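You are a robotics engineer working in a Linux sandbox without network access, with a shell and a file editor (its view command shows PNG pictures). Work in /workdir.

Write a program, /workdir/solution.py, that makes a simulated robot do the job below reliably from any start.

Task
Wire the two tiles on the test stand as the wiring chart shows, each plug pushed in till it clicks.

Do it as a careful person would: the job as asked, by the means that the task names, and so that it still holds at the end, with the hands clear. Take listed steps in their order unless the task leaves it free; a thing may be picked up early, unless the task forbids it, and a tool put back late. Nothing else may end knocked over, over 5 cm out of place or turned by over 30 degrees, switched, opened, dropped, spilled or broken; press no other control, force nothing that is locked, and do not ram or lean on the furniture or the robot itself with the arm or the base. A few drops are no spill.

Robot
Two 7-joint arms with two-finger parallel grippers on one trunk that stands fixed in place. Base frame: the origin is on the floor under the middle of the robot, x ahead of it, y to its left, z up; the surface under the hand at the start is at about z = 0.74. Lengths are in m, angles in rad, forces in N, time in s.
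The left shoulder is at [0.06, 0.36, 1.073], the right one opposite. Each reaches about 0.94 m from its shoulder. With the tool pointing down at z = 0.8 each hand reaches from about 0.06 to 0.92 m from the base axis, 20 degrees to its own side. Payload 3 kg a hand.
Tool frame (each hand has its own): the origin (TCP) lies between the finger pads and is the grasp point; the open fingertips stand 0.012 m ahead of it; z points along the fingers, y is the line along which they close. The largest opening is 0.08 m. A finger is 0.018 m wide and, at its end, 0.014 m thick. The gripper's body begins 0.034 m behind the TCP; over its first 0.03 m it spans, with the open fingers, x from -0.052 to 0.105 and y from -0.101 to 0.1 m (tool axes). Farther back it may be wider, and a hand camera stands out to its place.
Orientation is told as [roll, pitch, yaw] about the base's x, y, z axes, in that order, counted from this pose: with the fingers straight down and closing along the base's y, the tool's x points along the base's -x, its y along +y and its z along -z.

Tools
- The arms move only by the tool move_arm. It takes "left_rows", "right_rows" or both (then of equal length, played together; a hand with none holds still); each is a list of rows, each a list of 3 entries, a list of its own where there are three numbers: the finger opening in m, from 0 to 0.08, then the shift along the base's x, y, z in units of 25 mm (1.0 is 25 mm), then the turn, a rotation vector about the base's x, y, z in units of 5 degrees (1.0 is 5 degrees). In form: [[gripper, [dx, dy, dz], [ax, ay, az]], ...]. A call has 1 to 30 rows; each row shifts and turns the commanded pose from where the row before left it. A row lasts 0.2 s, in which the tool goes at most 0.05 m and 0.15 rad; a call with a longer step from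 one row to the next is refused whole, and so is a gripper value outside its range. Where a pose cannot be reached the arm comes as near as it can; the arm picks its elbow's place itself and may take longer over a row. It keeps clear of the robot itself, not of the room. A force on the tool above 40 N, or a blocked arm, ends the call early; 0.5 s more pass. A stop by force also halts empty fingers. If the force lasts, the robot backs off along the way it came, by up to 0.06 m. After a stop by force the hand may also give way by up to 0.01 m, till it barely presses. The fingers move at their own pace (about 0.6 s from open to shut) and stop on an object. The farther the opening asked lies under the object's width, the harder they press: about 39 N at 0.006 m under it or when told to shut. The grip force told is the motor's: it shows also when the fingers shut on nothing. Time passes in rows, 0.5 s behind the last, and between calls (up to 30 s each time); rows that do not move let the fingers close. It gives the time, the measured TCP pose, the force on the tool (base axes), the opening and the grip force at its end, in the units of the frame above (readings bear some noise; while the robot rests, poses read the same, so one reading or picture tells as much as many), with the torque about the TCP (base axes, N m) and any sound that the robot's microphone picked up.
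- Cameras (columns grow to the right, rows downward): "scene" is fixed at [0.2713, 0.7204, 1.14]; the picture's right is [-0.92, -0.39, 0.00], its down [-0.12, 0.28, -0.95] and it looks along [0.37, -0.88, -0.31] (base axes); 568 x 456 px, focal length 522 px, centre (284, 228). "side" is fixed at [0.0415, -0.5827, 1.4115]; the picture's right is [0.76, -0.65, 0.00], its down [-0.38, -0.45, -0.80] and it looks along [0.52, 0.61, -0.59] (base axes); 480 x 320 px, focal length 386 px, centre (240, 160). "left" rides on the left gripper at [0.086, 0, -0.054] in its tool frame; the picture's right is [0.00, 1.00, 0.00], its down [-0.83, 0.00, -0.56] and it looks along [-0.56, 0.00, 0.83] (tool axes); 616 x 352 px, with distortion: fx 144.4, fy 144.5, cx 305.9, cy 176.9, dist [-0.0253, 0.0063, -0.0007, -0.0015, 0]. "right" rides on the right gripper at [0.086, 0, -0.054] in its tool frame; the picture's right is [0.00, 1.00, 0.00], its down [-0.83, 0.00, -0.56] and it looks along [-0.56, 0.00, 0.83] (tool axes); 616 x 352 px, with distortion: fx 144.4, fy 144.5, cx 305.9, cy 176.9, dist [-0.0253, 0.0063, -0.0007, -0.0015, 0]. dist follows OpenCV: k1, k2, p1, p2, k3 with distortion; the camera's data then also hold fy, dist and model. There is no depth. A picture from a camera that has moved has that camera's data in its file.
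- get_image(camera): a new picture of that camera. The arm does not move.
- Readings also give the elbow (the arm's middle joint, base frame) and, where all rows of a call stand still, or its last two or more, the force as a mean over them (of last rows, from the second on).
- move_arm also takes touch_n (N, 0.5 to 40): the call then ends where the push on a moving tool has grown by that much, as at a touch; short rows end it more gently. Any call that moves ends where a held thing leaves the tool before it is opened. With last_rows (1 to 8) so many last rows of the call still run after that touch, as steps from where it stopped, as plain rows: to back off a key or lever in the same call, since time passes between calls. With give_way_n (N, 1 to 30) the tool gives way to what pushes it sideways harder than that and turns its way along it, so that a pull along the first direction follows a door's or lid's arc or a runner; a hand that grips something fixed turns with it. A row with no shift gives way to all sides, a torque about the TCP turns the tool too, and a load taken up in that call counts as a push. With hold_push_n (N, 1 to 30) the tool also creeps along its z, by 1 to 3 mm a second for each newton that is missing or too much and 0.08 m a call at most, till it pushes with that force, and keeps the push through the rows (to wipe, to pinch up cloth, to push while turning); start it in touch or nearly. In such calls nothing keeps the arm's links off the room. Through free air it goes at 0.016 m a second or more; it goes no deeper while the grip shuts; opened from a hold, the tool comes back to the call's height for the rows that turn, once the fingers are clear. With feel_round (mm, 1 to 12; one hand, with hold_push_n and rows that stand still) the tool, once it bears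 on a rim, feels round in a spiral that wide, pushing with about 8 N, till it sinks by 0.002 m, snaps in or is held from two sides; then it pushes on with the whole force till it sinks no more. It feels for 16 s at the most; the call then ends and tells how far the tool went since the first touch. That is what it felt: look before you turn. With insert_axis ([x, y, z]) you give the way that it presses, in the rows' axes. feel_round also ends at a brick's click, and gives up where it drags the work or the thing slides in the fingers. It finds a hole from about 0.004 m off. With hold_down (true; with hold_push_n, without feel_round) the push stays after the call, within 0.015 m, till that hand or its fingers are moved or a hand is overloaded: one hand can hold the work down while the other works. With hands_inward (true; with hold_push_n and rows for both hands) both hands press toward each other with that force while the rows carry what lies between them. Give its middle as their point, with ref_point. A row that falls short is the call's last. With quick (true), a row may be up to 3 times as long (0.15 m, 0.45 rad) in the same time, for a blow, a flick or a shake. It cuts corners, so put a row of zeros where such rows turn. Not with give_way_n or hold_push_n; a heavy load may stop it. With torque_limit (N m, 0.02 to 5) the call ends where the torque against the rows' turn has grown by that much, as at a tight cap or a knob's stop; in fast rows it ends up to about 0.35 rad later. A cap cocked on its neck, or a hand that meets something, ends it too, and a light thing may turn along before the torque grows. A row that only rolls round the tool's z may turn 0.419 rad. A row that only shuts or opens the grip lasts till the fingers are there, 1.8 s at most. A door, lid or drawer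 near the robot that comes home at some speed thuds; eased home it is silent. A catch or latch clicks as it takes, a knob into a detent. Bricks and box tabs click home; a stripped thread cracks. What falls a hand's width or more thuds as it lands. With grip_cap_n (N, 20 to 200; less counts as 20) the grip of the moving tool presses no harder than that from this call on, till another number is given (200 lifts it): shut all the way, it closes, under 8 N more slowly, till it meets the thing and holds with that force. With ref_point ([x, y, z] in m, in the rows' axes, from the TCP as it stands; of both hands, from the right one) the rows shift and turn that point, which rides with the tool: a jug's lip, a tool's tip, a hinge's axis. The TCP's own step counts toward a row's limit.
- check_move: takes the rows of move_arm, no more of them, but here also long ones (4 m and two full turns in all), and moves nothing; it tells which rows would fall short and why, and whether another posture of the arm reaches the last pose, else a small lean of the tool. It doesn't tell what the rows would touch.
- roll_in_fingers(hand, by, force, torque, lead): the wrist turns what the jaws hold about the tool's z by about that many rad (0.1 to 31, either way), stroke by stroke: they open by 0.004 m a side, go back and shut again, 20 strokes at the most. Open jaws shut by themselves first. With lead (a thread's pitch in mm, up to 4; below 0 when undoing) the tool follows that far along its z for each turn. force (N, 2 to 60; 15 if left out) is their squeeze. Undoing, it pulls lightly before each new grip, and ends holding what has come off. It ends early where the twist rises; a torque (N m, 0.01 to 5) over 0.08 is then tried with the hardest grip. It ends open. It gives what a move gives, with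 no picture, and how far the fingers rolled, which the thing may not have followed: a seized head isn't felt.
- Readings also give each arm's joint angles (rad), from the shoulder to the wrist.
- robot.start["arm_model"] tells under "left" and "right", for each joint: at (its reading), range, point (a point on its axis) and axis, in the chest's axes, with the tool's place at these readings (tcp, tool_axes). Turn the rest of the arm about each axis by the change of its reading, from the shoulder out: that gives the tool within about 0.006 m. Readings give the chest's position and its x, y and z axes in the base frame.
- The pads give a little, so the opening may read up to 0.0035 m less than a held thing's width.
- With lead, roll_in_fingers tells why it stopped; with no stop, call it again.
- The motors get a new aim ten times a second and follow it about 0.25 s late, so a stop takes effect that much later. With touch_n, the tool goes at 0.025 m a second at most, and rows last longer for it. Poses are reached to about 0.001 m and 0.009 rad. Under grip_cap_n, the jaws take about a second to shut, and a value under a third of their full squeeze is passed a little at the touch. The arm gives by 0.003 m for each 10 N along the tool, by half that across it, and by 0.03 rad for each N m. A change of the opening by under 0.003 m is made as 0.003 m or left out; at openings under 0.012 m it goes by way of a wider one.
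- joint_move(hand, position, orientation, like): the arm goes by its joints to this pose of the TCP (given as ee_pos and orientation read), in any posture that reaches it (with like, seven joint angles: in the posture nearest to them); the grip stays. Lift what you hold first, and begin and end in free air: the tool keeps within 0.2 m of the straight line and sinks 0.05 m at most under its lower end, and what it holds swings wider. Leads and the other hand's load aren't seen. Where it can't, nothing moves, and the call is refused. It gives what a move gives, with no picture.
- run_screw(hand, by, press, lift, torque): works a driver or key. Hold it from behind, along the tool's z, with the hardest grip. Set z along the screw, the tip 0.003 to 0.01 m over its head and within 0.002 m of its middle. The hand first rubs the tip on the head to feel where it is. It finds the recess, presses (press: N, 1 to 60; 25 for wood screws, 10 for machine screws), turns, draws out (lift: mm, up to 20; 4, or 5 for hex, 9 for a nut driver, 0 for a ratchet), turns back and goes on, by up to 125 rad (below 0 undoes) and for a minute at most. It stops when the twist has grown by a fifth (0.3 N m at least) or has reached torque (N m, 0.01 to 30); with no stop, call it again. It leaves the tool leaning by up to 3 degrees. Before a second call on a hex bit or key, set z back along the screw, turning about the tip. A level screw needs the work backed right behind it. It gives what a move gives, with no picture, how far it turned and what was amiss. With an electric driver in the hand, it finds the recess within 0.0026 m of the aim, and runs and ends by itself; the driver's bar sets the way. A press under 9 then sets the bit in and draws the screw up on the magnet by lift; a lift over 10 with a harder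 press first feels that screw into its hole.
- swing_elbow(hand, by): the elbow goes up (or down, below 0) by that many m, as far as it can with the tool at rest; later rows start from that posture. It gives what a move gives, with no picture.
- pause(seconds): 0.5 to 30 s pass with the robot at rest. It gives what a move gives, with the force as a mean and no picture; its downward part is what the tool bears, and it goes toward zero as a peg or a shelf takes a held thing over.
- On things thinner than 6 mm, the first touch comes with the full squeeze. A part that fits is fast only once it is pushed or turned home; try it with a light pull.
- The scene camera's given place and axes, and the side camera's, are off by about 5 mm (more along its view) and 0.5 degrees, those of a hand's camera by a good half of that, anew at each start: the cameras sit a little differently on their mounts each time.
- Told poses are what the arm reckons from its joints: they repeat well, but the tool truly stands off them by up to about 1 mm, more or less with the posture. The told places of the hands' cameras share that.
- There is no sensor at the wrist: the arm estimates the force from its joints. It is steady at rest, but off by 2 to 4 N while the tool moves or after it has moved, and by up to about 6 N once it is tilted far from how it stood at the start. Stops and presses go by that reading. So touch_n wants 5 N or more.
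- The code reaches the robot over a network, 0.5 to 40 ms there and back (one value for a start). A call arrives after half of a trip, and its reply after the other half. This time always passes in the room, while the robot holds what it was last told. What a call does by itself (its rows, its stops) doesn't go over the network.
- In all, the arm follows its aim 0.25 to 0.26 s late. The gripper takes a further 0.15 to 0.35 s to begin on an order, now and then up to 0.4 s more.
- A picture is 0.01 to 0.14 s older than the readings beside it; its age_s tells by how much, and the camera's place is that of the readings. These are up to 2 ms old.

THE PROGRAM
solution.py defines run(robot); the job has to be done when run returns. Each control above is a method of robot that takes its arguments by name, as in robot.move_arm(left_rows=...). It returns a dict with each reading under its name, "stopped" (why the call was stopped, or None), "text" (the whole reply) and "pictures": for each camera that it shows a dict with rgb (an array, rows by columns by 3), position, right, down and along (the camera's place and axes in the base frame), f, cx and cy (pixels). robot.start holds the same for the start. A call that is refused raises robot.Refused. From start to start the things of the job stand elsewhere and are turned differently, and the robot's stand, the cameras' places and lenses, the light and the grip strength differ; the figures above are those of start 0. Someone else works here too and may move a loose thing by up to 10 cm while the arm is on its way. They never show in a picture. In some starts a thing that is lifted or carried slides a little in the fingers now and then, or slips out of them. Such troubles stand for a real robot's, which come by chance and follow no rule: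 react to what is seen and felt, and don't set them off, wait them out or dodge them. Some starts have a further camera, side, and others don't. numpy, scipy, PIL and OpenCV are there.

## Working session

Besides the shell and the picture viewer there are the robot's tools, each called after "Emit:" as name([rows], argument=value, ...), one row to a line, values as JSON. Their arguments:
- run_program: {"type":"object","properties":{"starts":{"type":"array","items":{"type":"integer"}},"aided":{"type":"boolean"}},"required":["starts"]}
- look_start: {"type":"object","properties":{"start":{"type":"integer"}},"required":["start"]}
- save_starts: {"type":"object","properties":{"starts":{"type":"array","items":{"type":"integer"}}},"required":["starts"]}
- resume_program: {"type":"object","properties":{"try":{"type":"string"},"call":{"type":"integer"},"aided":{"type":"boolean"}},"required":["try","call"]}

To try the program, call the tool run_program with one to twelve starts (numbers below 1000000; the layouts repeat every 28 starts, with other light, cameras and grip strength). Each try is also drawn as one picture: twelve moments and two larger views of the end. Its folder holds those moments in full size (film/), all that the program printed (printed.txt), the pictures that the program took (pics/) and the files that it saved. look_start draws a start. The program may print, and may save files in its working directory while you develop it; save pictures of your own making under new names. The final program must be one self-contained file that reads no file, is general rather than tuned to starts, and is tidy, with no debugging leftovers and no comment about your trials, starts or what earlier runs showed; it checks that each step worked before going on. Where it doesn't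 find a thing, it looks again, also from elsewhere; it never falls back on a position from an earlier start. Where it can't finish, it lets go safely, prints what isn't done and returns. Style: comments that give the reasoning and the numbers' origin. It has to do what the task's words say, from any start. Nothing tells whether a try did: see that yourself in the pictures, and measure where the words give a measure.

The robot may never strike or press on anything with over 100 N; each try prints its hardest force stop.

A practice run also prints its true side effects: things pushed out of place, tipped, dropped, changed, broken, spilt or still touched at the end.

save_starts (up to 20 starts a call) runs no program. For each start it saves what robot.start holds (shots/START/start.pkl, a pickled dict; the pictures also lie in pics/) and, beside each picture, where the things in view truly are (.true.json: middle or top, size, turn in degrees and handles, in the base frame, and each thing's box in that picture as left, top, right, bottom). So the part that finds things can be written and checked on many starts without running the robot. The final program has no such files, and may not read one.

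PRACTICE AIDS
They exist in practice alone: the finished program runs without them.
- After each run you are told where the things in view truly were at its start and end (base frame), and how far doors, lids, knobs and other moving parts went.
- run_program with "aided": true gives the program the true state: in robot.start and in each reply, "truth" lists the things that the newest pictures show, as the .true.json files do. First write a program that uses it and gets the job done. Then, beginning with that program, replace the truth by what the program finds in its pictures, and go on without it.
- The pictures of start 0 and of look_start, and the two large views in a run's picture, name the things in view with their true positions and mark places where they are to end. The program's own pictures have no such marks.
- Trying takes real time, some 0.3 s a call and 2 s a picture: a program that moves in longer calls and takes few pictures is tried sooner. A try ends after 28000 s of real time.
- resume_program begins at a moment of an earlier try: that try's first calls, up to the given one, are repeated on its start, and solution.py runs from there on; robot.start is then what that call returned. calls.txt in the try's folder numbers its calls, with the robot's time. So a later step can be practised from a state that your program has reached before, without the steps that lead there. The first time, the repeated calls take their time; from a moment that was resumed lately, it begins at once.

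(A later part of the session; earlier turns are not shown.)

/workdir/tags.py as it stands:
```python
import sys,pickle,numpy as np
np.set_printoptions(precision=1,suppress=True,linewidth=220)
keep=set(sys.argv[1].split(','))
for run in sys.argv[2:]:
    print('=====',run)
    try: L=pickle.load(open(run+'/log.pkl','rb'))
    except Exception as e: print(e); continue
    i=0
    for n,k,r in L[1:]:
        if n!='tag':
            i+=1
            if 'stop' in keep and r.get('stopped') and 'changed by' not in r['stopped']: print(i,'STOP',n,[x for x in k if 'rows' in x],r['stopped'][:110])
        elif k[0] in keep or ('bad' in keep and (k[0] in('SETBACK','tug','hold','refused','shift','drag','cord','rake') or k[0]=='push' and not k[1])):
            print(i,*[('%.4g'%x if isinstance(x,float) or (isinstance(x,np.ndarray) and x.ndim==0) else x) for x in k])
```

Emit:
run_program(starts=[18,19,20,21,22,23,24,25,26,27], aided=true)

```text
start 18: the program ran to its end; ended at 640 s after 427 calls; force stops 0; side effects: none; picture: runs/018_start18/film.png
truly, at the start (base frame, m): power lead middle [0.483, 0.108, 0.744]; power plug middle [0.571, 0.167, 0.747], turned -81.0 degrees; power plug middle [0.583, 0.073, 0.747], turned -85.0 degrees; data lead middle [0.547, 0.098, 0.743]; data plug middle [0.652, 0.115, 0.747], turned -107.0 degrees; data plug middle [0.626, 0.023, 0.747], turned -105.0 degrees; data lead middle [0.567, -0.091, 0.743]; data plug middle [0.655, -0.028, 0.747], turned -81.0 degrees; data plug middle [0.67, -0.123, 0.747], turned -81.0 degrees; power lead middle [0.451, -0.127, 0.743]; power plug middle [0.557, -0.125, 0.747], turned -116.0 degrees; power plug middle [0.515, -0.212, 0.747], turned -116.0 degrees; thumb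 nut middle [0.57, 0.418, 0.747], turned -90.0 degrees; thumb nut middle [0.64, 0.418, 0.747], turned -90.0 degrees; tile test stand middle [0.781, 0.013, 0.801], turned -95.0 degrees; buzzer middle [0.64, 0.48, 0.753], turned -90.0 degrees
truly, at the end (base frame, m): power lead middle [0.642, 0.13, 0.782]; power plug middle [0.738, 0.178, 0.802], turned -95.0 degrees; power plug middle [0.728, 0.062, 0.802], turned -95.0 degrees; data lead middle [0.661, 0.136, 0.78]; data plug middle [0.747, 0.239, 0.802], turned -94.0 degrees; data plug middle [0.726, 0.019, 0.802], turned -98.0 degrees; data lead middle [0.643, 0.025, 0.781]; data plug middle [0.735, 0.115, 0.802], turned -94.0 degrees; data plug middle [0.717, -0.079, 0.802], turned -96.0 degrees; power lead middle [0.623, -0.076, 0.784]; power plug middle [0.719, -0.025, 0.802], turned -95.0 degrees; power plug middle [0.709, -0.141, 0.802], turned -95.0 degrees; thumb nut middle [0.57, 0.418, 0.747], turned -90.0 degrees; controller card middle [0.568, 0.48, 0.747], turned -90.0 degrees; thumb nut middle [0.64, 0.418, 0.747], turned -90.0 degrees; buzzer middle [0.64, 0.48, 0.753], turned -90.0 degrees
All four leads clicked home.

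start 19: the program ran to its end; ended at 552 s after 398 calls; force stops 1, the hardest at 40 N; side effects: none; picture: runs/018_start19/film.png
truly, at the start (base frame, m): power lead middle [0.571, 0.284, 0.743]; power plug middle [0.664, 0.335, 0.747], turned -88.0 degrees; power plug middle [0.668, 0.239, 0.747], turned -88.0 degrees; data lead middle [0.505, 0.09, 0.743]; data plug middle [0.612, 0.101, 0.747], turned -111.0 degrees; data plug middle [0.578, 0.011, 0.747], turned -111.0 degrees; data lead middle [0.581, -0.077, 0.743]; data plug middle [0.68, -0.035, 0.747], turned -93.0 degrees; data plug middle [0.674, -0.131, 0.747], turned -93.0 degrees; power lead middle [0.479, -0.178, 0.743]; power plug middle [0.582, -0.153, 0.747], turned -103.0 degrees; power plug middle [0.561, -0.246, 0.747], turned -103.0 degrees; thumb nut middle [0.64, 0.468, 0.747], turned -90.0 degrees; thumb nut middle [0.57, 0.468, 0.747], turned -90.0 degrees; buzzer middle [0.64, 0.53, 0.753], turned -90.0 degrees; buzzer holder middle [0.64, 0.53, 0.745], turned -90.0 degrees
truly, at the end (base frame, m): power lead middle [0.637, 0.111, 0.789]; power plug middle [0.717, 0.052, 0.802], turned -90.0 degrees; power plug middle [0.714, 0.167, 0.802], turned -87.0 degrees; data lead middle [0.64, 0.116, 0.783]; data plug middle [0.713, 0.229, 0.802], turned -86.0 degrees; data plug middle [0.721, 0.008, 0.802], turned -90.0 degrees; data lead middle [0.637, 0.006, 0.784]; data plug middle [0.718, 0.105, 0.802], turned -88.0 degrees; data plug middle [0.724, -0.09, 0.802], turned -89.0 degrees; power lead middle [0.644, -0.085, 0.788]; power plug middle [0.723, -0.152, 0.802], turned -90.0 degrees; power plug middle [0.719, -0.037, 0.802], turned -88.0 degrees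; thumb nut middle [0.57, 0.468, 0.747], turned -90.0 degrees; thumb nut middle [0.64, 0.468, 0.747], turned -90.0 degrees; controller card middle [0.568, 0.53, 0.747], turned -90.0 degrees; buzzer middle [0.64, 0.53, 0.753], turned -90.0 degrees
All four leads clicked home.

start 20: the program ran to its end; ended at 550 s after 384 calls; force stops 0; side effects: none; picture: runs/018_start20/film.png
truly, at the start (base frame, m): power lead middle [0.418, 0.228, 0.743]; power plug middle [0.523, 0.24, 0.747], turned -110.0 degrees; power plug middle [0.49, 0.15, 0.747], turned -110.0 degrees; data lead middle [0.505, 0.078, 0.743]; data plug middle [0.612, 0.088, 0.747], turned -111.0 degrees; data plug middle [0.577, -0.002, 0.747], turned -111.0 degrees; data lead middle [0.524, -0.193, 0.743]; data plug middle [0.599, -0.115, 0.747], turned -70.0 degrees; data plug middle [0.631, -0.206, 0.747], turned -70.0 degrees; power lead middle [0.549, -0.317, 0.743]; power plug middle [0.648, -0.278, 0.747], turned -95.0 degrees; power plug middle [0.639, -0.374, 0.747], turned -95.0 degrees; tile test stand middle [0.745, -0.033, 0.801], turned -92.0 degrees; thumb nut middle [0.59, 0.418, 0.747], turned -90.0 degrees; thumb nut middle [0.52, 0.418, 0.747], turned -90.0 degrees; wiring chart middle [0.916, -0.029, 0.898], turned -91.0 degrees
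truly, at the end (base frame, m): power lead middle [0.614, 0.064, 0.791]; power plug middle [0.689, 0.014, 0.802], turned -94.0 degrees; power plug middle [0.693, 0.129, 0.802], turned -91.0 degrees; data lead middle [0.613, 0.082, 0.787]; data plug middle [0.696, 0.19, 0.802], turned -90.0 degrees; data plug middle [0.689, -0.03, 0.802], turned -94.0 degrees; data lead middle [0.618, -0.026, 0.777]; data plug middle [0.687, -0.128, 0.802], turned -93.0 degrees; data plug middle [0.693, 0.067, 0.802], turned -91.0 degrees; power lead middle [0.611, -0.115, 0.781]; power plug middle [0.682, -0.19, 0.801], turned -93.0 degrees; power plug middle [0.687, -0.075, 0.801], turned -92.0 degrees; thumb nut middle [0.52, 0.418, 0.747], turned -90.0 degrees; thumb nut middle [0.59, 0.418, 0.747], turned -90.0 degrees; controller card middle [0.518, 0.48, 0.747], turned -90.0 degrees; buzzer middle [0.59, 0.48, 0.753], turned -90.0 degrees
All four leads clicked home.

start 21: the program ran to its end; ended at 1969 s after 1177 calls; force stops 3, the hardest at 40 N; side effects: none; picture: runs/018_start21/film.png
truly, at the start (base frame, m): power lead middle [0.479, 0.217, 0.743]; power plug middle [0.562, 0.283, 0.747], turned -78.0 degrees; power plug middle [0.582, 0.19, 0.747], turned -78.0 degrees; data lead middle [0.45, -0.03, 0.743]; data plug middle [0.541, 0.028, 0.747], turned -84.0 degrees; data plug middle [0.55, -0.067, 0.747], turned -84.0 degrees; data lead middle [0.462, -0.095, 0.744]; data plug middle [0.545, -0.026, 0.747], turned -77.0 degrees; data plug middle [0.567, -0.119, 0.747], turned -76.0 degrees; power lead middle [0.42, -0.278, 0.743]; power plug middle [0.47, -0.184, 0.747], turned -55.0 degrees; power plug middle [0.525,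 -0.263, 0.747], turned -55.0 degrees; thumb nut middle [0.54, 0.468, 0.747], turned -90.0 degrees; tile test stand middle [0.704, 0.029, 0.801], turned -93.0 degrees; thumb nut middle [0.47, 0.468, 0.747], turned -90.0 degrees; buzzer middle [0.54, 0.53, 0.753], turned -90.0 degrees
truly, at the end (base frame, m): power lead middle [0.544, 0.102, 0.788]; power plug middle [0.624, 0.053, 0.802], turned -89.0 degrees; power plug middle [0.618, 0.167, 0.801], turned -85.0 degrees; data lead middle [0.567, 0.117, 0.774]; data plug middle [0.628, 0.009, 0.802], turned -90.0 degrees; data plug middle [0.617, 0.229, 0.802], turned 94.0 degrees; data lead middle [0.538, 0.021, 0.774]; data plug middle [0.499, -0.028, 0.75], turned 162.0 degrees; data plug middle [0.623, 0.105, 0.802], turned -85.0 degrees; power lead middle [0.555, -0.084, 0.785]; power plug middle [0.633, -0.151, 0.802], turned -90.0 degrees; power plug middle [0.629, -0.036, 0.802], turned -86.0 degrees; thumb nut middle [0.47, 0.468, 0.747], turned -90.0 degrees; thumb nut middle [0.54, 0.468, 0.747], turned -90.0 degrees; controller card middle [0.468, 0.53, 0.747], turned -90.0 degrees; buzzer middle [0.54, 0.53, 0.753], turned -90.0 degrees
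Not wired: tile A OUT - tile B IN

start 22: the program ran to its end; ended at 696 s after 461 calls; force stops 0; side effects: none; picture: runs/018_start22/film.png
truly, at the start (base frame, m): power lead middle [0.584, 0.25, 0.743]; power plug middle [0.638, 0.341, 0.747], turned -58.0 degrees; power plug middle [0.69, 0.26, 0.747], turned -58.0 degrees; data lead middle [0.571, 0.065, 0.743]; data plug middle [0.647, 0.141, 0.747], turned -71.0 degrees; data plug middle [0.678, 0.051, 0.747], turned -71.0 degrees; data lead middle [0.606, -0.082, 0.743]; data plug middle [0.699, -0.048, 0.747], turned -87.0 degrees; data plug middle [0.704, -0.144, 0.747], turned -87.0 degrees; power lead middle [0.468, -0.116, 0.743]; power plug middle [0.562, -0.065, 0.747], turned -88.0 degrees; power plug middle [0.564, -0.161, 0.747], turned -88.0 degrees; thumb nut middle [0.57, 0.468, 0.747], turned -90.0 degrees; thumb nut middle [0.64, 0.468, 0.747], turned -90.0 degrees
truly, at the end (base frame, m): power lead middle [0.662, 0.068, 0.786]; power plug middle [0.739, 0.019, 0.802], turned -91.0 degrees; power plug middle [0.738, 0.134, 0.802], turned -87.0 degrees; data lead middle [0.665, 0.087, 0.777]; data plug middle [0.74, 0.196, 0.802], turned -88.0 degrees; data plug middle [0.741, -0.024, 0.802], turned -92.0 degrees; data lead middle [0.663, -0.012, 0.782]; data plug middle [0.741, 0.072, 0.802], turned -88.0 degrees; data plug middle [0.742, -0.123, 0.802], turned -91.0 degrees; power lead middle [0.649, -0.129, 0.784]; power plug middle [0.74, -0.069, 0.802], turned -89.0 degrees; power plug middle [0.741, -0.185, 0.802], turned -90.0 degrees; thumb nut middle [0.57, 0.468, 0.747], turned -90.0 degrees; thumb nut middle [0.64, 0.468, 0.747], turned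 -90.0 degrees; controller card middle [0.568, 0.53, 0.747], turned -90.0 degrees; buzzer middle [0.64, 0.53, 0.753], turned -90.0 degrees
All four leads clicked home.

start 23: the program ran to its end; ended at 522 s after 383 calls; force stops 0; side effects: none; picture: runs/018_start23/film.png
truly, at the start (base frame, m): power lead middle [0.524, 0.274, 0.743]; power plug middle [0.63, 0.271, 0.747], turned -119.0 degrees; power plug middle [0.584, 0.186, 0.747], turned -118.0 degrees; data lead middle [0.555, 0.071, 0.743]; data plug middle [0.639, 0.139, 0.747], turned -77.0 degrees; data plug middle [0.66, 0.045, 0.747], turned -77.0 degrees; data lead middle [0.547, -0.115, 0.743]; data plug middle [0.62, -0.036, 0.747], turned -69.0 degrees; data plug middle [0.654, -0.126, 0.747], turned -69.0 degrees; power lead middle [0.608, -0.335, 0.743]; power plug middle [0.667, -0.246, 0.747], turned -61.0 degrees; power plug middle [0.714, -0.33, 0.747], turned -61.0 degrees; thumb nut middle [0.57, 0.468, 0.747], turned -90.0 degrees; thumb nut middle [0.64, 0.468, 0.747], turned -90.0 degrees; controller card middle [0.568, 0.53, 0.747], turned -90.0 degrees; buzzer middle [0.64, 0.53, 0.753], turned -90.0 degrees
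truly, at the end (base frame, m): power lead middle [0.629, 0.093, 0.79]; power plug middle [0.713, 0.037, 0.802], turned -89.0 degrees; power plug middle [0.704, 0.151, 0.801], turned -83.0 degrees; data lead middle [0.632, 0.097, 0.785]; data plug middle [0.703, 0.213, 0.802], turned -84.0 degrees; data plug middle [0.717, -0.007, 0.802], turned -88.0 degrees; data lead middle [0.633, -0.014, 0.786]; data plug middle [0.71, 0.089, 0.802], turned -84.0 degrees; data plug middle [0.724, -0.105, 0.802], turned -87.0 degrees; power lead middle [0.647, -0.099, 0.784]; power plug middle [0.726, -0.167, 0.802], turned -88.0 degrees; power plug middle [0.718, -0.052, 0.802], turned -86.0 degrees; thumb nut middle [0.57, 0.468, 0.747], turned -90.0 degrees; thumb nut middle [0.64, 0.468, 0.747], turned -90.0 degrees; controller card middle [0.568, 0.53, 0.747], turned -90.0 degrees; buzzer middle [0.64, 0.53, 0.753], turned -90.0 degrees
All four leads clicked home.

start 24: the program ran to its end; ended at 599 s after 421 calls; force stops 0; side effects: none; picture: runs/018_start24/film.png
truly, at the start (base frame, m): power lead middle [0.559, 0.133, 0.743]; power plug middle [0.65, 0.189, 0.747], turned -85.0 degrees; power plug middle [0.657, 0.093, 0.747], turned -85.0 degrees; data lead middle [0.591, -0.017, 0.743]; data plug middle [0.686, 0.034, 0.747], turned -88.0 degrees; data plug middle [0.689, -0.062, 0.747], turned -88.0 degrees; data lead middle [0.549, -0.184, 0.743]; data plug middle [0.623, -0.106, 0.747], turned -70.0 degrees; data plug middle [0.656, -0.196, 0.747], turned -70.0 degrees; power lead middle [0.479, -0.227, 0.744]; power plug middle [0.582, -0.185, 0.747], turned -88.0 degrees; power plug middle [0.566, -0.281, 0.747], turned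 -91.0 degrees; thumb nut middle [0.57, 0.368, 0.747], turned -90.0 degrees; tile test stand middle [0.789, -0.097, 0.801], turned -91.0 degrees
truly, at the end (base frame, m): power lead middle [0.656, 0.006, 0.789]; power plug middle [0.734, -0.052, 0.802], turned -92.0 degrees; power plug middle [0.736, 0.064, 0.802], turned -90.0 degrees; data lead middle [0.661, 0.017, 0.78]; data plug middle [0.74, 0.125, 0.802], turned -90.0 degrees; data plug middle [0.734, -0.095, 0.802], turned -93.0 degrees; data lead middle [0.651, -0.094, 0.781]; data plug middle [0.737, 0.002, 0.802], turned -90.0 degrees; data plug middle [0.732, -0.193, 0.802], turned -92.0 degrees; power lead middle [0.638, -0.196, 0.783]; power plug middle [0.731, -0.14, 0.802], turned -92.0 degrees; power plug middle [0.728, -0.256, 0.802], turned -91.0 degrees; thumb nut middle [0.57, 0.368, 0.747], turned -90.0 degrees; controller card middle [0.568, 0.43, 0.747], turned -90.0 degrees; thumb nut middle [0.64, 0.368, 0.747], turned -90.0 degrees; buzzer middle [0.64, 0.43, 0.753], turned -90.0 degrees
All four leads clicked home.

start 25: the program ran to its end; ended at 793 s after 539 calls; force stops 0; side effects: none; picture: runs/018_start25/film.png
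truly, at the start (base frame, m): power lead middle [0.563, 0.242, 0.743]; power plug middle [0.669, 0.241, 0.747], turned -118.0 degrees; power plug middle [0.624, 0.156, 0.747], turned -118.0 degrees; data lead middle [0.584, 0.048, 0.743]; data plug middle [0.675, 0.105, 0.747], turned -84.0 degrees; data plug middle [0.684, 0.01, 0.747], turned -84.0 degrees; data lead middle [0.579, -0.111, 0.743]; data plug middle [0.683, -0.081, 0.747], turned -100.0 degrees; data plug middle [0.666, -0.175, 0.747], turned -100.0 degrees; power lead middle [0.596, -0.192, 0.744]; power plug middle [0.677, -0.123, 0.747], turned -76.0 degrees; power plug middle [0.7, -0.216, 0.747], turned -76.0 degrees; thumb nut middle [0.62, 0.418, 0.747], turned -90.0 degrees; tile test stand middle [0.827, -0.029, 0.801], turned -86.0 degrees; thumb nut middle [0.69, 0.418, 0.747], turned -90.0 degrees
truly, at the end (base frame, m): power lead middle [0.707, 0.065, 0.783]; power plug middle [0.767, 0.011, 0.802], turned 94.0 degrees; power plug middle [0.758, 0.126, 0.801], turned 97.0 degrees; data lead middle [0.686, 0.072, 0.781]; data plug middle [0.755, 0.188, 0.802], turned -83.0 degrees; data plug middle [0.771, -0.032, 0.802], turned -88.0 degrees; data lead middle [0.689, -0.039, 0.781]; data plug middle [0.765, 0.064, 0.802], turned -84.0 degrees; data plug middle [0.779, -0.13, 0.802], turned -88.0 degrees; power lead middle [0.686, -0.14, 0.784]; power plug middle [0.774, -0.077, 0.802], turned -86.0 degrees; power plug middle [0.782, -0.192, 0.802], turned -85.0 degrees; thumb nut middle [0.62, 0.418, 0.747], turned -90.0 degrees; controller card middle [0.618, 0.48, 0.747], turned -90.0 degrees; thumb nut middle [0.69, 0.418, 0.747], turned -90.0 degrees; sign surround middle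 [0.53, 0.585, 0.752], turned -90.0 degrees
All four leads clicked home.

start 26: the program ran to its end; ended at 759 s after 494 calls; force stops 0; side effects: none; picture: runs/018_start26/film.png
truly, at the start (base frame, m): power lead middle [0.508, 0.141, 0.743]; power plug middle [0.598, 0.203, 0.747], turned -81.0 degrees; power plug middle [0.605, 0.107, 0.747], turned -81.0 degrees; data lead middle [0.542, 0.13, 0.744]; data plug middle [0.645, 0.162, 0.747], turned -99.0 degrees; data plug middle [0.63, 0.067, 0.747], turned -98.0 degrees; data lead middle [0.553, -0.054, 0.743]; data plug middle [0.636, 0.015, 0.747], turned -77.0 degrees; data plug middle [0.658, -0.078, 0.747], turned -77.0 degrees; power lead middle [0.514, -0.168, 0.743]; power plug middle [0.569, -0.077, 0.747], turned -57.0 degrees; power plug middle [0.62, -0.157, 0.747], turned -58.0 degrees; thumb nut middle [0.57, 0.468, 0.747], turned -90.0 degrees; thumb nut middle [0.64, 0.468, 0.747], turned -90.0 degrees; controller card middle [0.568, 0.53, 0.747], turned -90.0 degrees; buzzer middle [0.64, 0.53, 0.753], turned -90.0 degrees
truly, at the end (base frame, m): power lead middle [0.656, 0.179, 0.787]; power plug middle [0.754, 0.231, 0.802], turned -95.0 degrees; power plug middle [0.744, 0.116, 0.802], turned -95.0 degrees; data lead middle [0.673, 0.19, 0.786]; data plug middle [0.762, 0.293, 0.802], turned -93.0 degrees; data plug middle [0.742, 0.073, 0.802], turned -98.0 degrees; data lead middle [0.673, 0.077, 0.778]; data plug middle [0.733, -0.025, 0.802], turned -98.0 degrees; data plug middle [0.75, 0.169, 0.802], turned -93.0 degrees; power lead middle [0.639, -0.026, 0.781]; power plug middle [0.735, 0.028, 0.801], turned -96.0 degrees; power plug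 middle [0.725, -0.087, 0.802], turned -95.0 degrees; thumb nut middle [0.57, 0.468, 0.747], turned -90.0 degrees; thumb nut middle [0.64, 0.468, 0.747], turned -90.0 degrees; controller card middle [0.568, 0.53, 0.747], turned -90.0 degrees; buzzer middle [0.64, 0.53, 0.753], turned -90.0 degrees
All four leads clicked home.

start 27: the program ran to its end; ended at 618 s after 417 calls; force stops 0; side effects: none; picture: runs/018_start27/film.png
truly, at the start (base frame, m): power lead middle [0.458, 0.155, 0.743]; power plug middle [0.547, 0.213, 0.747], turned -83.0 degrees; power plug middle [0.558, 0.118, 0.747], turned -83.0 degrees; data lead middle [0.548, 0.092, 0.743]; data plug middle [0.636, 0.117, 0.747], turned -93.0 degrees; data plug middle [0.631, 0.021, 0.747], turned -93.0 degrees; data lead middle [0.562, -0.082, 0.743]; data plug middle [0.662, -0.043, 0.747], turned -95.0 degrees; data plug middle [0.654, -0.139, 0.747], turned -95.0 degrees; power lead middle [0.554, -0.304, 0.743]; power plug middle [0.609, -0.213, 0.747], turned -58.0 degrees; power plug middle [0.66, -0.295, 0.747], turned -58.0 degrees
truly, at the end (base frame, m): power lead middle [0.655, 0.184, 0.79]; power plug middle [0.735, 0.114, 0.802], turned -92.0 degrees; power plug middle [0.735, 0.228, 0.802], turned -87.0 degrees; data lead middle [0.664, 0.182, 0.782]; data plug middle [0.736, 0.29, 0.802], turned -88.0 degrees; data plug middle [0.737, 0.07, 0.802], turned -92.0 degrees; data lead middle [0.664, 0.072, 0.779]; data plug middle [0.737, -0.029, 0.802], turned -92.0 degrees; data plug middle [0.737, 0.167, 0.802], turned -90.0 degrees; power lead middle [0.661, -0.019, 0.782]; power plug middle [0.735, -0.091, 0.801], turned -92.0 degrees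; power plug middle [0.736, 0.025, 0.802], turned -90.0 degrees; thumb nut middle [0.57, 0.468, 0.747], turned -90.0 degrees; thumb nut middle [0.64, 0.468, 0.747], turned -90.0 degrees; controller card middle [0.568, 0.53, 0.747], turned -90.0 degrees; buzzer middle [0.64, 0.53, 0.753], turned -90.0 degrees
All four leads clicked home.
```

```bash
cd /workdir; export OMP_NUM_THREADS=1; python3 chk.py runs/018_*; python3 tags.py stop,bad runs/018_* | cut -c1-250
```

```text
018_start18 OK  d (12, 15) 428 {'drag': 3} 
018_start19 OK  d (12, 16) 399 {'shift': 1} stops 1
018_start20 OK  d (13, 16) 385 {} 
018_start21 BAD [['5B', 'B5'], ['?', 'AO'], ['AI', 'DA'], ['5A', 'A5']] d (13, 143) 1176 {'SETBACK': 37, 'push-': 1, 'shift': 7, 'rake': 2, 'drag': 8, 'tug': 4, 'refused': 2} stops 3
018_start22 OK  d (12, 16) 462 {'SETBACK': 1, 'shift': 2, 'rake': 1, 'drag': 1, 'tug': 1} 
018_start23 OK  d (12, 15) 384 {} 
018_start24 OK  d (11, 15) 422 {'shift': 1, 'drag': 1} 
018_start25 OK  d (12, 14) 540 {'SETBACK': 3, 'push-': 1, 'shift': 3, 'rake': 2, 'drag': 1} 
018_start26 OK  d (12, 15) 495 {'SETBACK': 1, 'push-': 1, 'rake': 1, 'drag': 4} 
018_start27 OK  d (13, 15) 418 {'drag': 2} 
===== runs/018_start18
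218 drag left r(-123 94 h76) [  8.6 158.5] [ 80. 260.] 4
222 cord 0.0026 [ 0.4 -0.4  4.1] [-1.7 -1.   1.7]
278 drag left r(-39 141 h-53) [-72.5 165.7] [-100.  180.] -63
282 cord 0.0024 [-0.1  0.4  0.1] [-1.4  1.9  0.8]
329 drag left r(1 98 h23) [ 24.6 150.9] [120. 190.] 20
334 cord 0.0022 [0.3 0.3 0.3] [-2.1  2.   2.5]
===== runs/018_start19
49 shift r(-234 58 h1) [-240.  100.] -1 True
57 STOP move_arm ['left_rows'] stopped in row 2 (left hand): the force on the tool passed its limit at 40 N (the readings are from after the 
===== runs/018_start20
===== runs/018_start21
49 shift r(-153 89 h16) [-160.  150.] -16 True
123 SETBACK the plug sits askew in the fingers
126 shift y(-23 65 h-42) [ 20. 100.] 30 False
159 SETBACK the plug sits askew in the fingers
162 shift y(-32 69 h-37) [  0. 120.] 37 False
173 tug [-1.4  0.3 -1.5] [ -3.8 119.1  60.8]
176 SETBACK a cord is caught
179 drag left y(-31 63 h-40) [-107.   161.5] [ 60. 260.] 49
183 cord 0.0022 [-0.1 -0.4  0.5] [-2.1 -0.5  0.6]
190 rake left y(-120 116 h70) [-112.8   85. ] [-112.8  127.8]
194 cord None [-0.4 -0.2  0.6] [ 0.5 -0.3 -1.4]
199 drag left y(-115 148 h76) [-15.  172.4] [ 10. 140.] 72
203 cord 0 [-0.3 -0.   0.6] [0.4 0.1 0.4]
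203 SETBACK the fingers missed the cord
208 drag left y(-111 148 h77) [ -0.9 175.7] [ 20. 180.] 84
212 cord 0 [ 0.1 -0.1  0.6] [-1.4  0.2 -0.4]
212 SETBACK the fingers missed the cord
217 SETBACK neither hand can get at the plug or its cord
220 drag left y(-110 148 h77) [-18.9 168.4] [ 10. 160.] 73
224 cord 0 [ 0.2 -0.7  0.6] [-0.5  0.5  0.8]
224 SETBACK the fingers missed the cord
229 drag left y(-127 164 h47) [ -0.3 171.3] [60. 90.] -20
233 STOP move_arm ['left_rows'] stopped in row 1 (left hand): the force on the tool passed its limit at 40 N (the readings are from after the 
233 cord 0.0137 [ 0.1 -0.3  0.7] [-0.7 -0.6  0.5]
249 STOP move_arm ['left_rows'] stopped in row 1 (left hand): the force on the tool passed its limit at 40 N (the readings are from after the 
267 push False None  -1:4 -1:17 tcp d 30.7
278 SETBACK the plug sits askew in the fingers
281 rake left y(-44 48 h-48) [-104.6   97.9] [-104.6  220. ]
285 cord stopped in row 4 (left hand): the force on the tool changed by as much as was asked; the commanded pose now lies on the row's line, as far along as the tool got [19.  -1.7  0.4] [-0.3 -0.4  0.1]
331 drag left y(-61 76 h-78) [-164.1  137.8] [-230.  260.] 10
335 cord 0.0022 [-0.4 -0.2  0.6] [-0.2 -0.7 -0.1]
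383 refused right it found no way there; nothing moved
384 SETBACK the right hand did not arrive: None
389 refused right it found no way there; nothing moved
390 SETBACK the right hand did not arrive: None
394 drag left y(-198 120 h17) [-178.5  166.6] [140. 100.] 42
398 cord 0.003 [0.2 0.2 0.4] [-0.7  0.5  0. ]
405 SETBACK the test stand has moved
453 shift y(50 138 h169) [100. 150.] -100 True
463 STOP move_arm ['right_rows'] stopped in row 1 (right hand): the force on the tool passed its limit at 40 N (the readings are from after the
464 tug [1.5 6.4 0.6] [ 45.2 138.8 -25.2]
467 SETBACK a cord is caught
492 SETBACK the fingers did not close on the plug alone
521 tug [1.4 8.5 0.4] [62.1 68.9 59.8]
524 SETBACK a cord is caught
528 SETBACK the test stand has moved
574 SETBACK the fingers did not close on the plug alone
596 SETBACK the plug is not where it was seen
614 SETBACK neither hand can get at the plug or its cord
630 SETBACK no yellow lead was found
646 SETBACK neither hand can get at the plug or its cord
666 SETBACK the plug is not where it was seen
854 SETBACK the plug is not where it was seen
872 shift y(17 149 h-174) [ 60. 180.] 100 True
876 SETBACK the plug is not where it was seen
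894 SETBACK neither hand can get at the plug or its cord
914 SETBACK the plug is not where it was seen
932 shift y(17 149 h-174) [ 60. 180.] 100 True
936 SETBACK the plug is not where it was seen
954 SETBACK neither hand can get at the plug or its cord
970 shift y(16 149 h-178) [ 60. 180.] 100 True
981 tug [3.1 8.6 2.9] [ 34.2 156.4 -23.3]
984 SETBACK a cord is caught
1004 SETBACK the plug is not where it was seen
1026 SETBACK the plug is not where it was seen
1044 drag right y(-13 166 h119) [ 15.3 107.9] [-110.  170.] 28
1048 cord 0 [-0.6  0.5  1.1] [-1.   5.1  3.5]
1048 SETBACK the fingers missed the cord
1073 SETBACK the plug is not where it was seen
1091 SETBACK no yellow lead was found
1116 SETBACK the fingers did not close on the plug alone
1134 SETBACK no yellow lead was found
1150 SETBACK no yellow lead was found
1166 SETBACK no yellow lead was found
===== runs/018_start22
132 shift y(26 56 h2) [-50. 150.] -14 True
202 tug [ 0.8 -1.6  0.5] [-70.5  62.5  61.6]
205 SETBACK a cord is caught
209 shift r(16 115 h4) [ 70. 160.] -4 True
225 rake right y(-61 96 h68) [-1.6 97.9] [ -1.6 202.1]
229 cord None [ 2.4 -2.5  0.4] [ 2.2 -1.7 -0.1]
234 drag left y(-62 113 h43) [-33.4 145.2] [-40. 190.] 35
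239 cord 0.0025 [-0.  -0.3  1. ] [ 1.1 -0.7  4.7]
===== runs/018_start23
===== runs/018_start24
52 shift r(-187 94 h6) [-210.  130.] -6 True
324 drag right r(-3 97 h6) [  2.3 154.2] [120. 190.] 10
328 cord 0.0023 [-0.6 -0.7  0.6] [-0.5  0.4  1.9]
===== runs/018_start25
132 shift r(85 117 h9) [ 70. 160.] -9 True
265 push False None  0:-0 2:6 3:9 4:13 5:19 5:22 6:26 6:30 7:33 tcp d 20.0
276 SETBACK the plug sits askew in the fingers
329 shift r(-280 92 h88) [-50. 160.] -88 False
336 SETBACK the plug lies too near the stand
350 shift r(-280 92 h88) [-50. 160.] -88 False
357 SETBACK the plug lies too near the stand
371 rake left r(-279 92 h88) [-271.2   66.5] [-271.2  125.2]
375 cord stopped in row 2 (left hand): the force on the tool changed by as much as was asked; the commanded pose now lies on the row's line, as far along as the tool got [36.9  3.3  2.8] [-0.3 -1.4 -1. ]
389 rake left r(-279 104 h103) [-249.3   72.8] [-249.3  131.2]
393 cord None [-0.3 -0.5 -0.5] [ 0.1 -1.7  0.3]
443 drag right r(-3 98 h23) [ 19.1 151.4] [120. 190.] 28
447 cord 0.002 [1.5 0.1 0.4] [ 0.8 -1.2  4.7]
===== runs/018_start26
256 push False None  0:-0 3:6 5:9 5:12 7:14 7:15 8:19 10:23 11:25 12:27 14:27 15:29 16:33 tcp d 12.4
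267 SETBACK the plug sits askew in the fingers
270 drag left r(-32 95 h53) [ 33.5 148.7] [-70. 240.] 41
274 cord 0.0023 [-0.1 -0.4  0.8] [0.4 0.1 2.5]
281 drag left r(-128 164 h7) [-122.1  212.7] [-230.  130.] -3
285 cord 0.0026 [0.1 0.2 0.7] [-0.2 -1.1  1.1]
292 drag left r(-228 81 h-1) [-229.6  123.4] [-180.  170.] -5
296 cord 0.002 [-0.6 -0.1  0.6] [ 0.7 -2.2  3.3]
344 rake left r(-175 118 h50) [-104.3  141.6] [-104.3  220. ]
348 cord None [-0.2  0.9  0.4] [ 0.9 -2.4  1.5]
395 drag left r(31 82 h-46) [  1.5 157.7] [100. 240.] 14
400 cord 0.0026 [-0.3 -0.2  0.6] [ 0.2 -0.5  1. ]
===== runs/018_start27
227 drag left r(-161 108 h105) [-12.5 150.7] [ 90. 260.] -14
231 cord 0.0025 [ 0.3 -0.4  0.4] [-0.7  0.   1.5]
238 drag left r(-32 140 h57) [  2.8 160.4] [-100.  180.] 58
242 cord 0.0025 [-0.   0.1  0.2] [-0.5  0.2  0.9]
```

View /workdir/runs/018_start21/film.png

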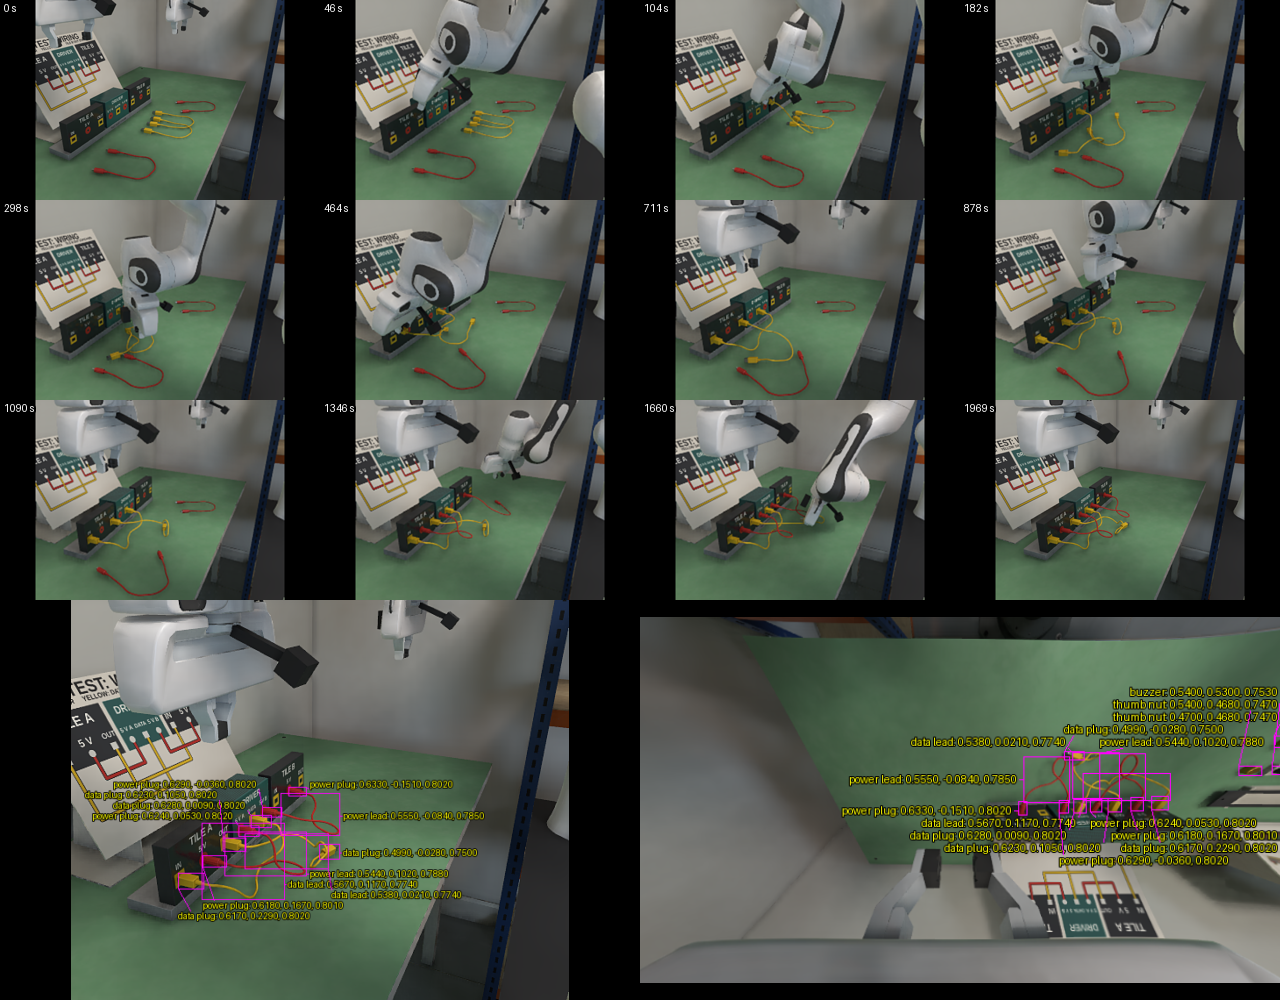

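```bash
cd /workdir; export OMP_NUM_THREADS=1; python3 tags.py stop,bad,lead,held,push,pick,width,fit,restand,cal runs/018_start21 | cut -c1-200 | head -130; cat pic.py tr.py
```

```text
===== runs/018_start21
23 cal left 44 0.17 [0.7 0.  0.8] -0.06134 [-0.  0. -0. -0. -0.  0.]
44 cal right 46 0.14 [0.7 0.  0.8] -0.05511 [-0. -0.  0.  0. -0.  0.]
49 lead tile A IN ['y(106 108 h8)', 'y(11 122 h8)'] 10 14 2
49 shift r(-153 89 h16) [-160.  150.] -16 True
49 pick left r(-153 89 h16) [ 0. 23.] 26
53 fit r(-154 90 h16) 0 1.07
56 fit r(-154 90 h15) 0.9 -3 1.08 1.06
58 width 0.0126 [-0.5 -0.1  0.9] [-0.7  0.1 -0.4]
65 lead tile A IN ['y(12 123 h8)', 'y(107 108 h8)'] 11 13 2
65 pick left y(12 123 h8) [ 0. 23.] 28
69 fit y(10 122 h9) 0 1.03
72 fit y(10 123 h8) 1 -1 1.03 1.04
74 width 0.0152 [ 0.6 -0.3  0.1] [-1.2  0.2 -0.4]
77 restand 9 [ 0.  -0.3  0.3] 0.01778
77 held yellow [ 3.5  0.  -8.5] [0.4 2.  0.5] -0.7861 1.02
98 push True None  -0:-2 3:5 5:6 6:8 7:12 8:14 9:17 13:14 tcp d 17.2
107 lead tile A IN ['y(109 104 h-22)', 'y(-0 16 h0)'] 8 16 2
107 pick left y(109 104 h-22) [ 0. 23.] 28
111 fit y(107 103 h-19) 0 1.07
114 fit y(107 104 h-19) 0.8 -1 1.05 1.06
116 width 0.0152 [-1.4  0.7 -0.4] [-0.7 -0.8 -1.2]
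119 restand 5 [-0.   0.8 -0.5] 0.0394
119 held yellow [ 5.5  0.  -8.1] [-0.4  2.1  0.1] 6.72 1.07
123 SETBACK the plug sits askew in the fingers
126 lead tile A IN ['y(-175 70 h32)', 'y(-0 16 h0)'] 16 44 2
126 shift y(-23 65 h-42) [ 20. 100.] 30 False
126 pick left y(-23 65 h-42) [12. 23.] 32
130 fit y(-23 63 h-41) 0 1.07
133 fit y(-27 68 h-42) 6.2 -7 0.92 1.07
135 width 0.0152 [ 0.4  0.3 -0.4] [-2.  -0.4 -0.1]
143 lead tile A IN ['y(-135 118 h87)', 'y(-0 16 h0)'] 14 46 2
143 pick left y(-135 118 h87) [ 0. 23.] 28
147 fit y(-136 120 h88) 0 1.03
150 fit y(-135 121 h88) 1.5 10 0.99 1.08
152 width 0.0152 [-0.  -0.1 -0.5] [-0.4  0.1 -0.1]
155 restand 4 [-0.2 -0.2  0.3] 0.02878
155 held yellow [ 4.9  0.  -7.6] [0.1 2.  0.6] 6.219 1.06
159 SETBACK the plug sits askew in the fingers
162 lead tile A IN ['y(-192 80 h12)', 'y(-0 16 h0)'] 12 48 2
162 shift y(-32 69 h-37) [  0. 120.] 37 False
162 pick left y(-32 69 h-37) [ 0. 23.] 28
166 fit y(-33 68 h-30) 0 1.03
169 fit y(-33 68 h-31) 1.5 -3 0.99 1
171 width 0.0152 [ 0.5  0.1 -0. ] [-0.3 -0.7  1.4]
173 tug [-1.4  0.3 -1.5] [ -3.8 119.1  60.8]
176 SETBACK a cord is caught
179 lead tile A IN ['y(-169 112 h53)', 'y(-0 16 h0)'] 20 40 2
179 drag left y(-31 63 h-40) [-107.   161.5] [ 60. 260.] 49
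183 cord 0.0022 [-0.1 -0.4  0.5] [-2.1 -0.5  0.6]
190 lead tile A IN ['y(-120 116 h70)', 'y(-0 16 h0)'] 21 39 2
190 rake left y(-120 116 h70) [-112.8   85. ] [-112.8  127.8]
194 cord None [-0.4 -0.2  0.6] [ 0.5 -0.3 -1.4]
199 lead tile A IN ['y(-115 148 h76)', 'y(-0 16 h0)'] 18 42 2
199 drag left y(-115 148 h76) [-15.  172.4] [ 10. 140.] 72
203 cord 0 [-0.3 -0.   0.6] [0.4 0.1 0.4]
203 SETBACK the fingers missed the cord
208 lead tile A IN ['y(-111 148 h77)', 'y(-0 16 h0)'] 17 43 2
208 drag left y(-111 148 h77) [ -0.9 175.7] [ 20. 180.] 84
212 cord 0 [ 0.1 -0.1  0.6] [-1.4  0.2 -0.4]
212 SETBACK the fingers missed the cord
217 lead tile A IN ['y(-110 148 h76)', 'y(-0 16 h0)'] 17 43 2
217 SETBACK neither hand can get at the plug or its cord
220 lead tile A IN ['y(-110 148 h77)', 'y(-0 16 h0)'] 17 43 2
220 drag left y(-110 148 h77) [-18.9 168.4] [ 10. 160.] 73
224 cord 0 [ 0.2 -0.7  0.6] [-0.5  0.5  0.8]
224 SETBACK the fingers missed the cord
229 lead tile A IN ['y(-127 164 h47)', 'y(-0 16 h0)'] 12 48 2
229 drag left y(-127 164 h47) [ -0.3 171.3] [60. 90.] -20
233 STOP move_arm ['left_rows'] stopped in row 1 (left hand): the force on the tool passed its limit at 40 N (the readings are from after the 
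233 cord 0.0137 [ 0.1 -0.3  0.7] [-0.7 -0.6  0.5]
240 lead tile A IN ['y(-66 157 h81)', 'y(-0 16 h0)'] 20 40 2
240 pick left y(-66 157 h81) [ 0. 23.] 28
244 fit y(-65 158 h81) 0 1.05
247 fit y(-66 158 h81) -0.4 -1 1.02 0.99
249 STOP move_arm ['left_rows'] stopped in row 1 (left hand): the force on the tool passed its limit at 40 N (the readings are from after the 
249 width 0.0152 [-0.9  0.6 -0.5] [ 0.4  0.2 -0.8]
252 restand 4 [ 0.2  0.3 -0.1] -0.03969
252 held yellow [ 3.6  0.1 -8. ] [ 0.2  2.2 -6.8] 2.47 1.05
267 push False None  -1:4 -1:17 tcp d 30.7
272 restand 3 [-0.1  0.5  0.3] 0.0129
272 held yellow [ 3.6 -0.  -8. ] [ 0.9  2.1 -7.1] 0.9176 1.03
278 SETBACK the plug sits askew in the fingers
281 lead tile A IN ['y(-44 48 h-48)', 'y(-0 16 h0)'] 23 15 2
281 rake left y(-44 48 h-48) [-104.6   97.9] [-104.6  220. ]
285 cord stopped in row 4 (left hand): the force on the tool changed by as much as was asked; the commanded pose now lies on the row's line, as far along as the tool got [19.  -1.7  0.4] [-0.3 -0.4  0
290 lead tile A IN ['y(-178 143 h10)', 'y(-0 16 h0)'] 11 32 2
290 pick left y(-178 143 h10) [ 0. 23.] 28
294 fit y(-177 142 h15) 0 1
297 fit y(-177 144 h13) 2.7 -12 1.05 0.92
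299 width 0.0152 [-0.3 -0.6 -0.3] [-0.7  0.5 -0.3]
302 restand 4 [ 0.  -0.6 -0.2] 0.01709
302 held yellow [ 4.4  0.  -8.1] [ 0.1  2.1 -0.4] 1.736 1.01
322 push True None  -0:1 3:5 5:4 6:7 7:13 8:15 11:12 tcp d 19.3
331 lead tile A OUT ['y(11 114 h-54)', 'y(-61 76 h-78)'] 12 35 2
331 drag left y(-61 76 h-78) [-164.1  137.8] [-230.  260.] 10
335 cord 0.0022 [-0.4 -0.2  0.6] [-0.2 -0.7 -0.1]
342 lead tile A OUT ['y(-187 130 h-19)', 'y(-89 180 h-38)'] 8 42 2
342 pick left y(-89 180 h-38) [ 0. 23.] 28
346 fit y(-88 179 h-39) 0 1.02
349 fit y(-88 179 h-40) 0.6 -2 1.04 1.06
351 width 0.0152 [ 1.  -0.1 -0. ] [-1.1 -0.4 -0.2]
354 restand 4 [ 0.1 -0.1  0.1] -0.05962
354 held yellow [ 3.3 -0.  -8.5] [0.4 2.3 0.4] 0.0167 1.03
373 push True None  -0:-1 3:5 5:3 6:8 7:11 9:13 12:11 tcp d 17.9
382 lead tile A OUT ['y(-197 120 h17)', 'y(-98 16 h0)'] 20 40 2
382 pick right y(-197 120 h17) [ 0. 23.] 28
383 refused right it found no way there; nothing moved
384 SETBACK the right hand did not arrive: None
388 lead tile A OUT ['y(-197 120 h17)', 'y(-98 16 h0)'] 19 41 2
388 pick right y(-197 120 h17) [ 0. 23.] 28
389 refused right it found no way there; nothing moved
390 SETBACK the right hand did not arrive: None
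394 lead tile A OUT ['y(-198 120 h17)', 'y(-98 16 h0)'] 20 40 2
394 drag left y(-198 120 h17) [-178.5  166.6] [140. 100.] 42
398 cord 0.003 [0.2 0.2 0.4] [-0.7  0.5  0. ]
405 SETBACK the test stand has moved
421 cal left 19 0.2 [0.7 0.  0.8] -0.03486 [-0.  0. -0. -0. -0.  0.]
436 cal right 22 0.15 [0.7 0.  0.8] -0.03077 [-0. -0.  0.  0. -0.  0.]
453 lead tile A OUT ['y(50 138 h169)', 'y(-98 16 h0)'] 33 27 1
453 shift y(50 138 h169) [100. 150.] -100 True
453 pick right y(50 138 h169) [0. 0.] 28
457 fit y(44 141 h158) 0 0.67
460 fit y(45 139 h151) -0.9 -18 0.87 0.83
462 width 0.0155 [1.5 3.  2.4] [4.5 7.3 3.7]
463 STOP move_arm ['right_rows'] stopped in row 1 (right hand): the force on the tool passed its limit at 40 N (the readings are from after the
464 tug [1.5 6.4 0.6] [ 45.2 138.8 -25.2]
467 SETBACK a cord is caught
483 lead tile A OUT ['y(20 130 h119)', 'y(-98 16 h0)'] 48 12 1
483 pick right y(20 130 h119) [-36.  23.] 45
exec(open('/workdir/ev.py').read())
# pic.py run cols scale i1 i2 ... : whole pictures (nearest call numbers)
V,S=views(sys.argv[1]); sc=float(sys.argv[3]); ims=[]
for a in sys.argv[4:]:
    v=min(V,key=lambda v:abs(v.i-int(a))); im=v.raw[:,:,::-1]; im=im[20:300,108:508]; im=np.clip(im*(200/np.percentile(im,85)),0,255).astype(np.uint8)
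    im=cv2.resize(im,None,fx=sc,fy=sc,interpolation=cv2.INTER_CUBIC); cv2.putText(im,f'{v.tag} {v.i}',(2,12),0,0.5,(255,0,255),1); ims.append(im)
sheet(ims,int(sys.argv[2]))
exec(open('/workdir/ev.py').read())
# tr.py run a b [w]: truth of the plug nearest to the tool, with crops
V,S=views(sys.argv[1]); L=[x for n,k,x in pickle.load(open(sys.argv[1]+'/log.pkl','rb'))[1:] if n!='tag']; ims=[]
for v in V:
    if int(sys.argv[2])<=v.i<=int(sys.argv[3]) and v.tag in('above','near','stage','front'):
        T=[t for t in L[v.i-1].get('truth',[]) if t['name'].endswith('plug')]
        if not T: continue
        t=min(T,key=lambda t:np.linalg.norm((np.array(t['centre'])-v.tool[0])*(1,1,0.3))); s=S[v.hand]; c=np.array(t['centre'])
        print(v.i,v.tag,s.local(c)*1e3,'z',c[2],'yaw',t['yaw'],'tilt',t['tilt'],'in hand',(c-v.tool[0])@s.axes.T*1e3,np.diff(t['foot_top_z']).round(3)*1e3)
        ims.append(crop(v,[],c,40,3,gain=1.3))
sheet(ims,6)
```

```bash
cd /workdir; export OMP_NUM_THREADS=1; python3 pic.py runs/018_start21 3 1.3 48 64 106 125 142 161 178 189 198 207 228 239
```

```text
(no output)
```

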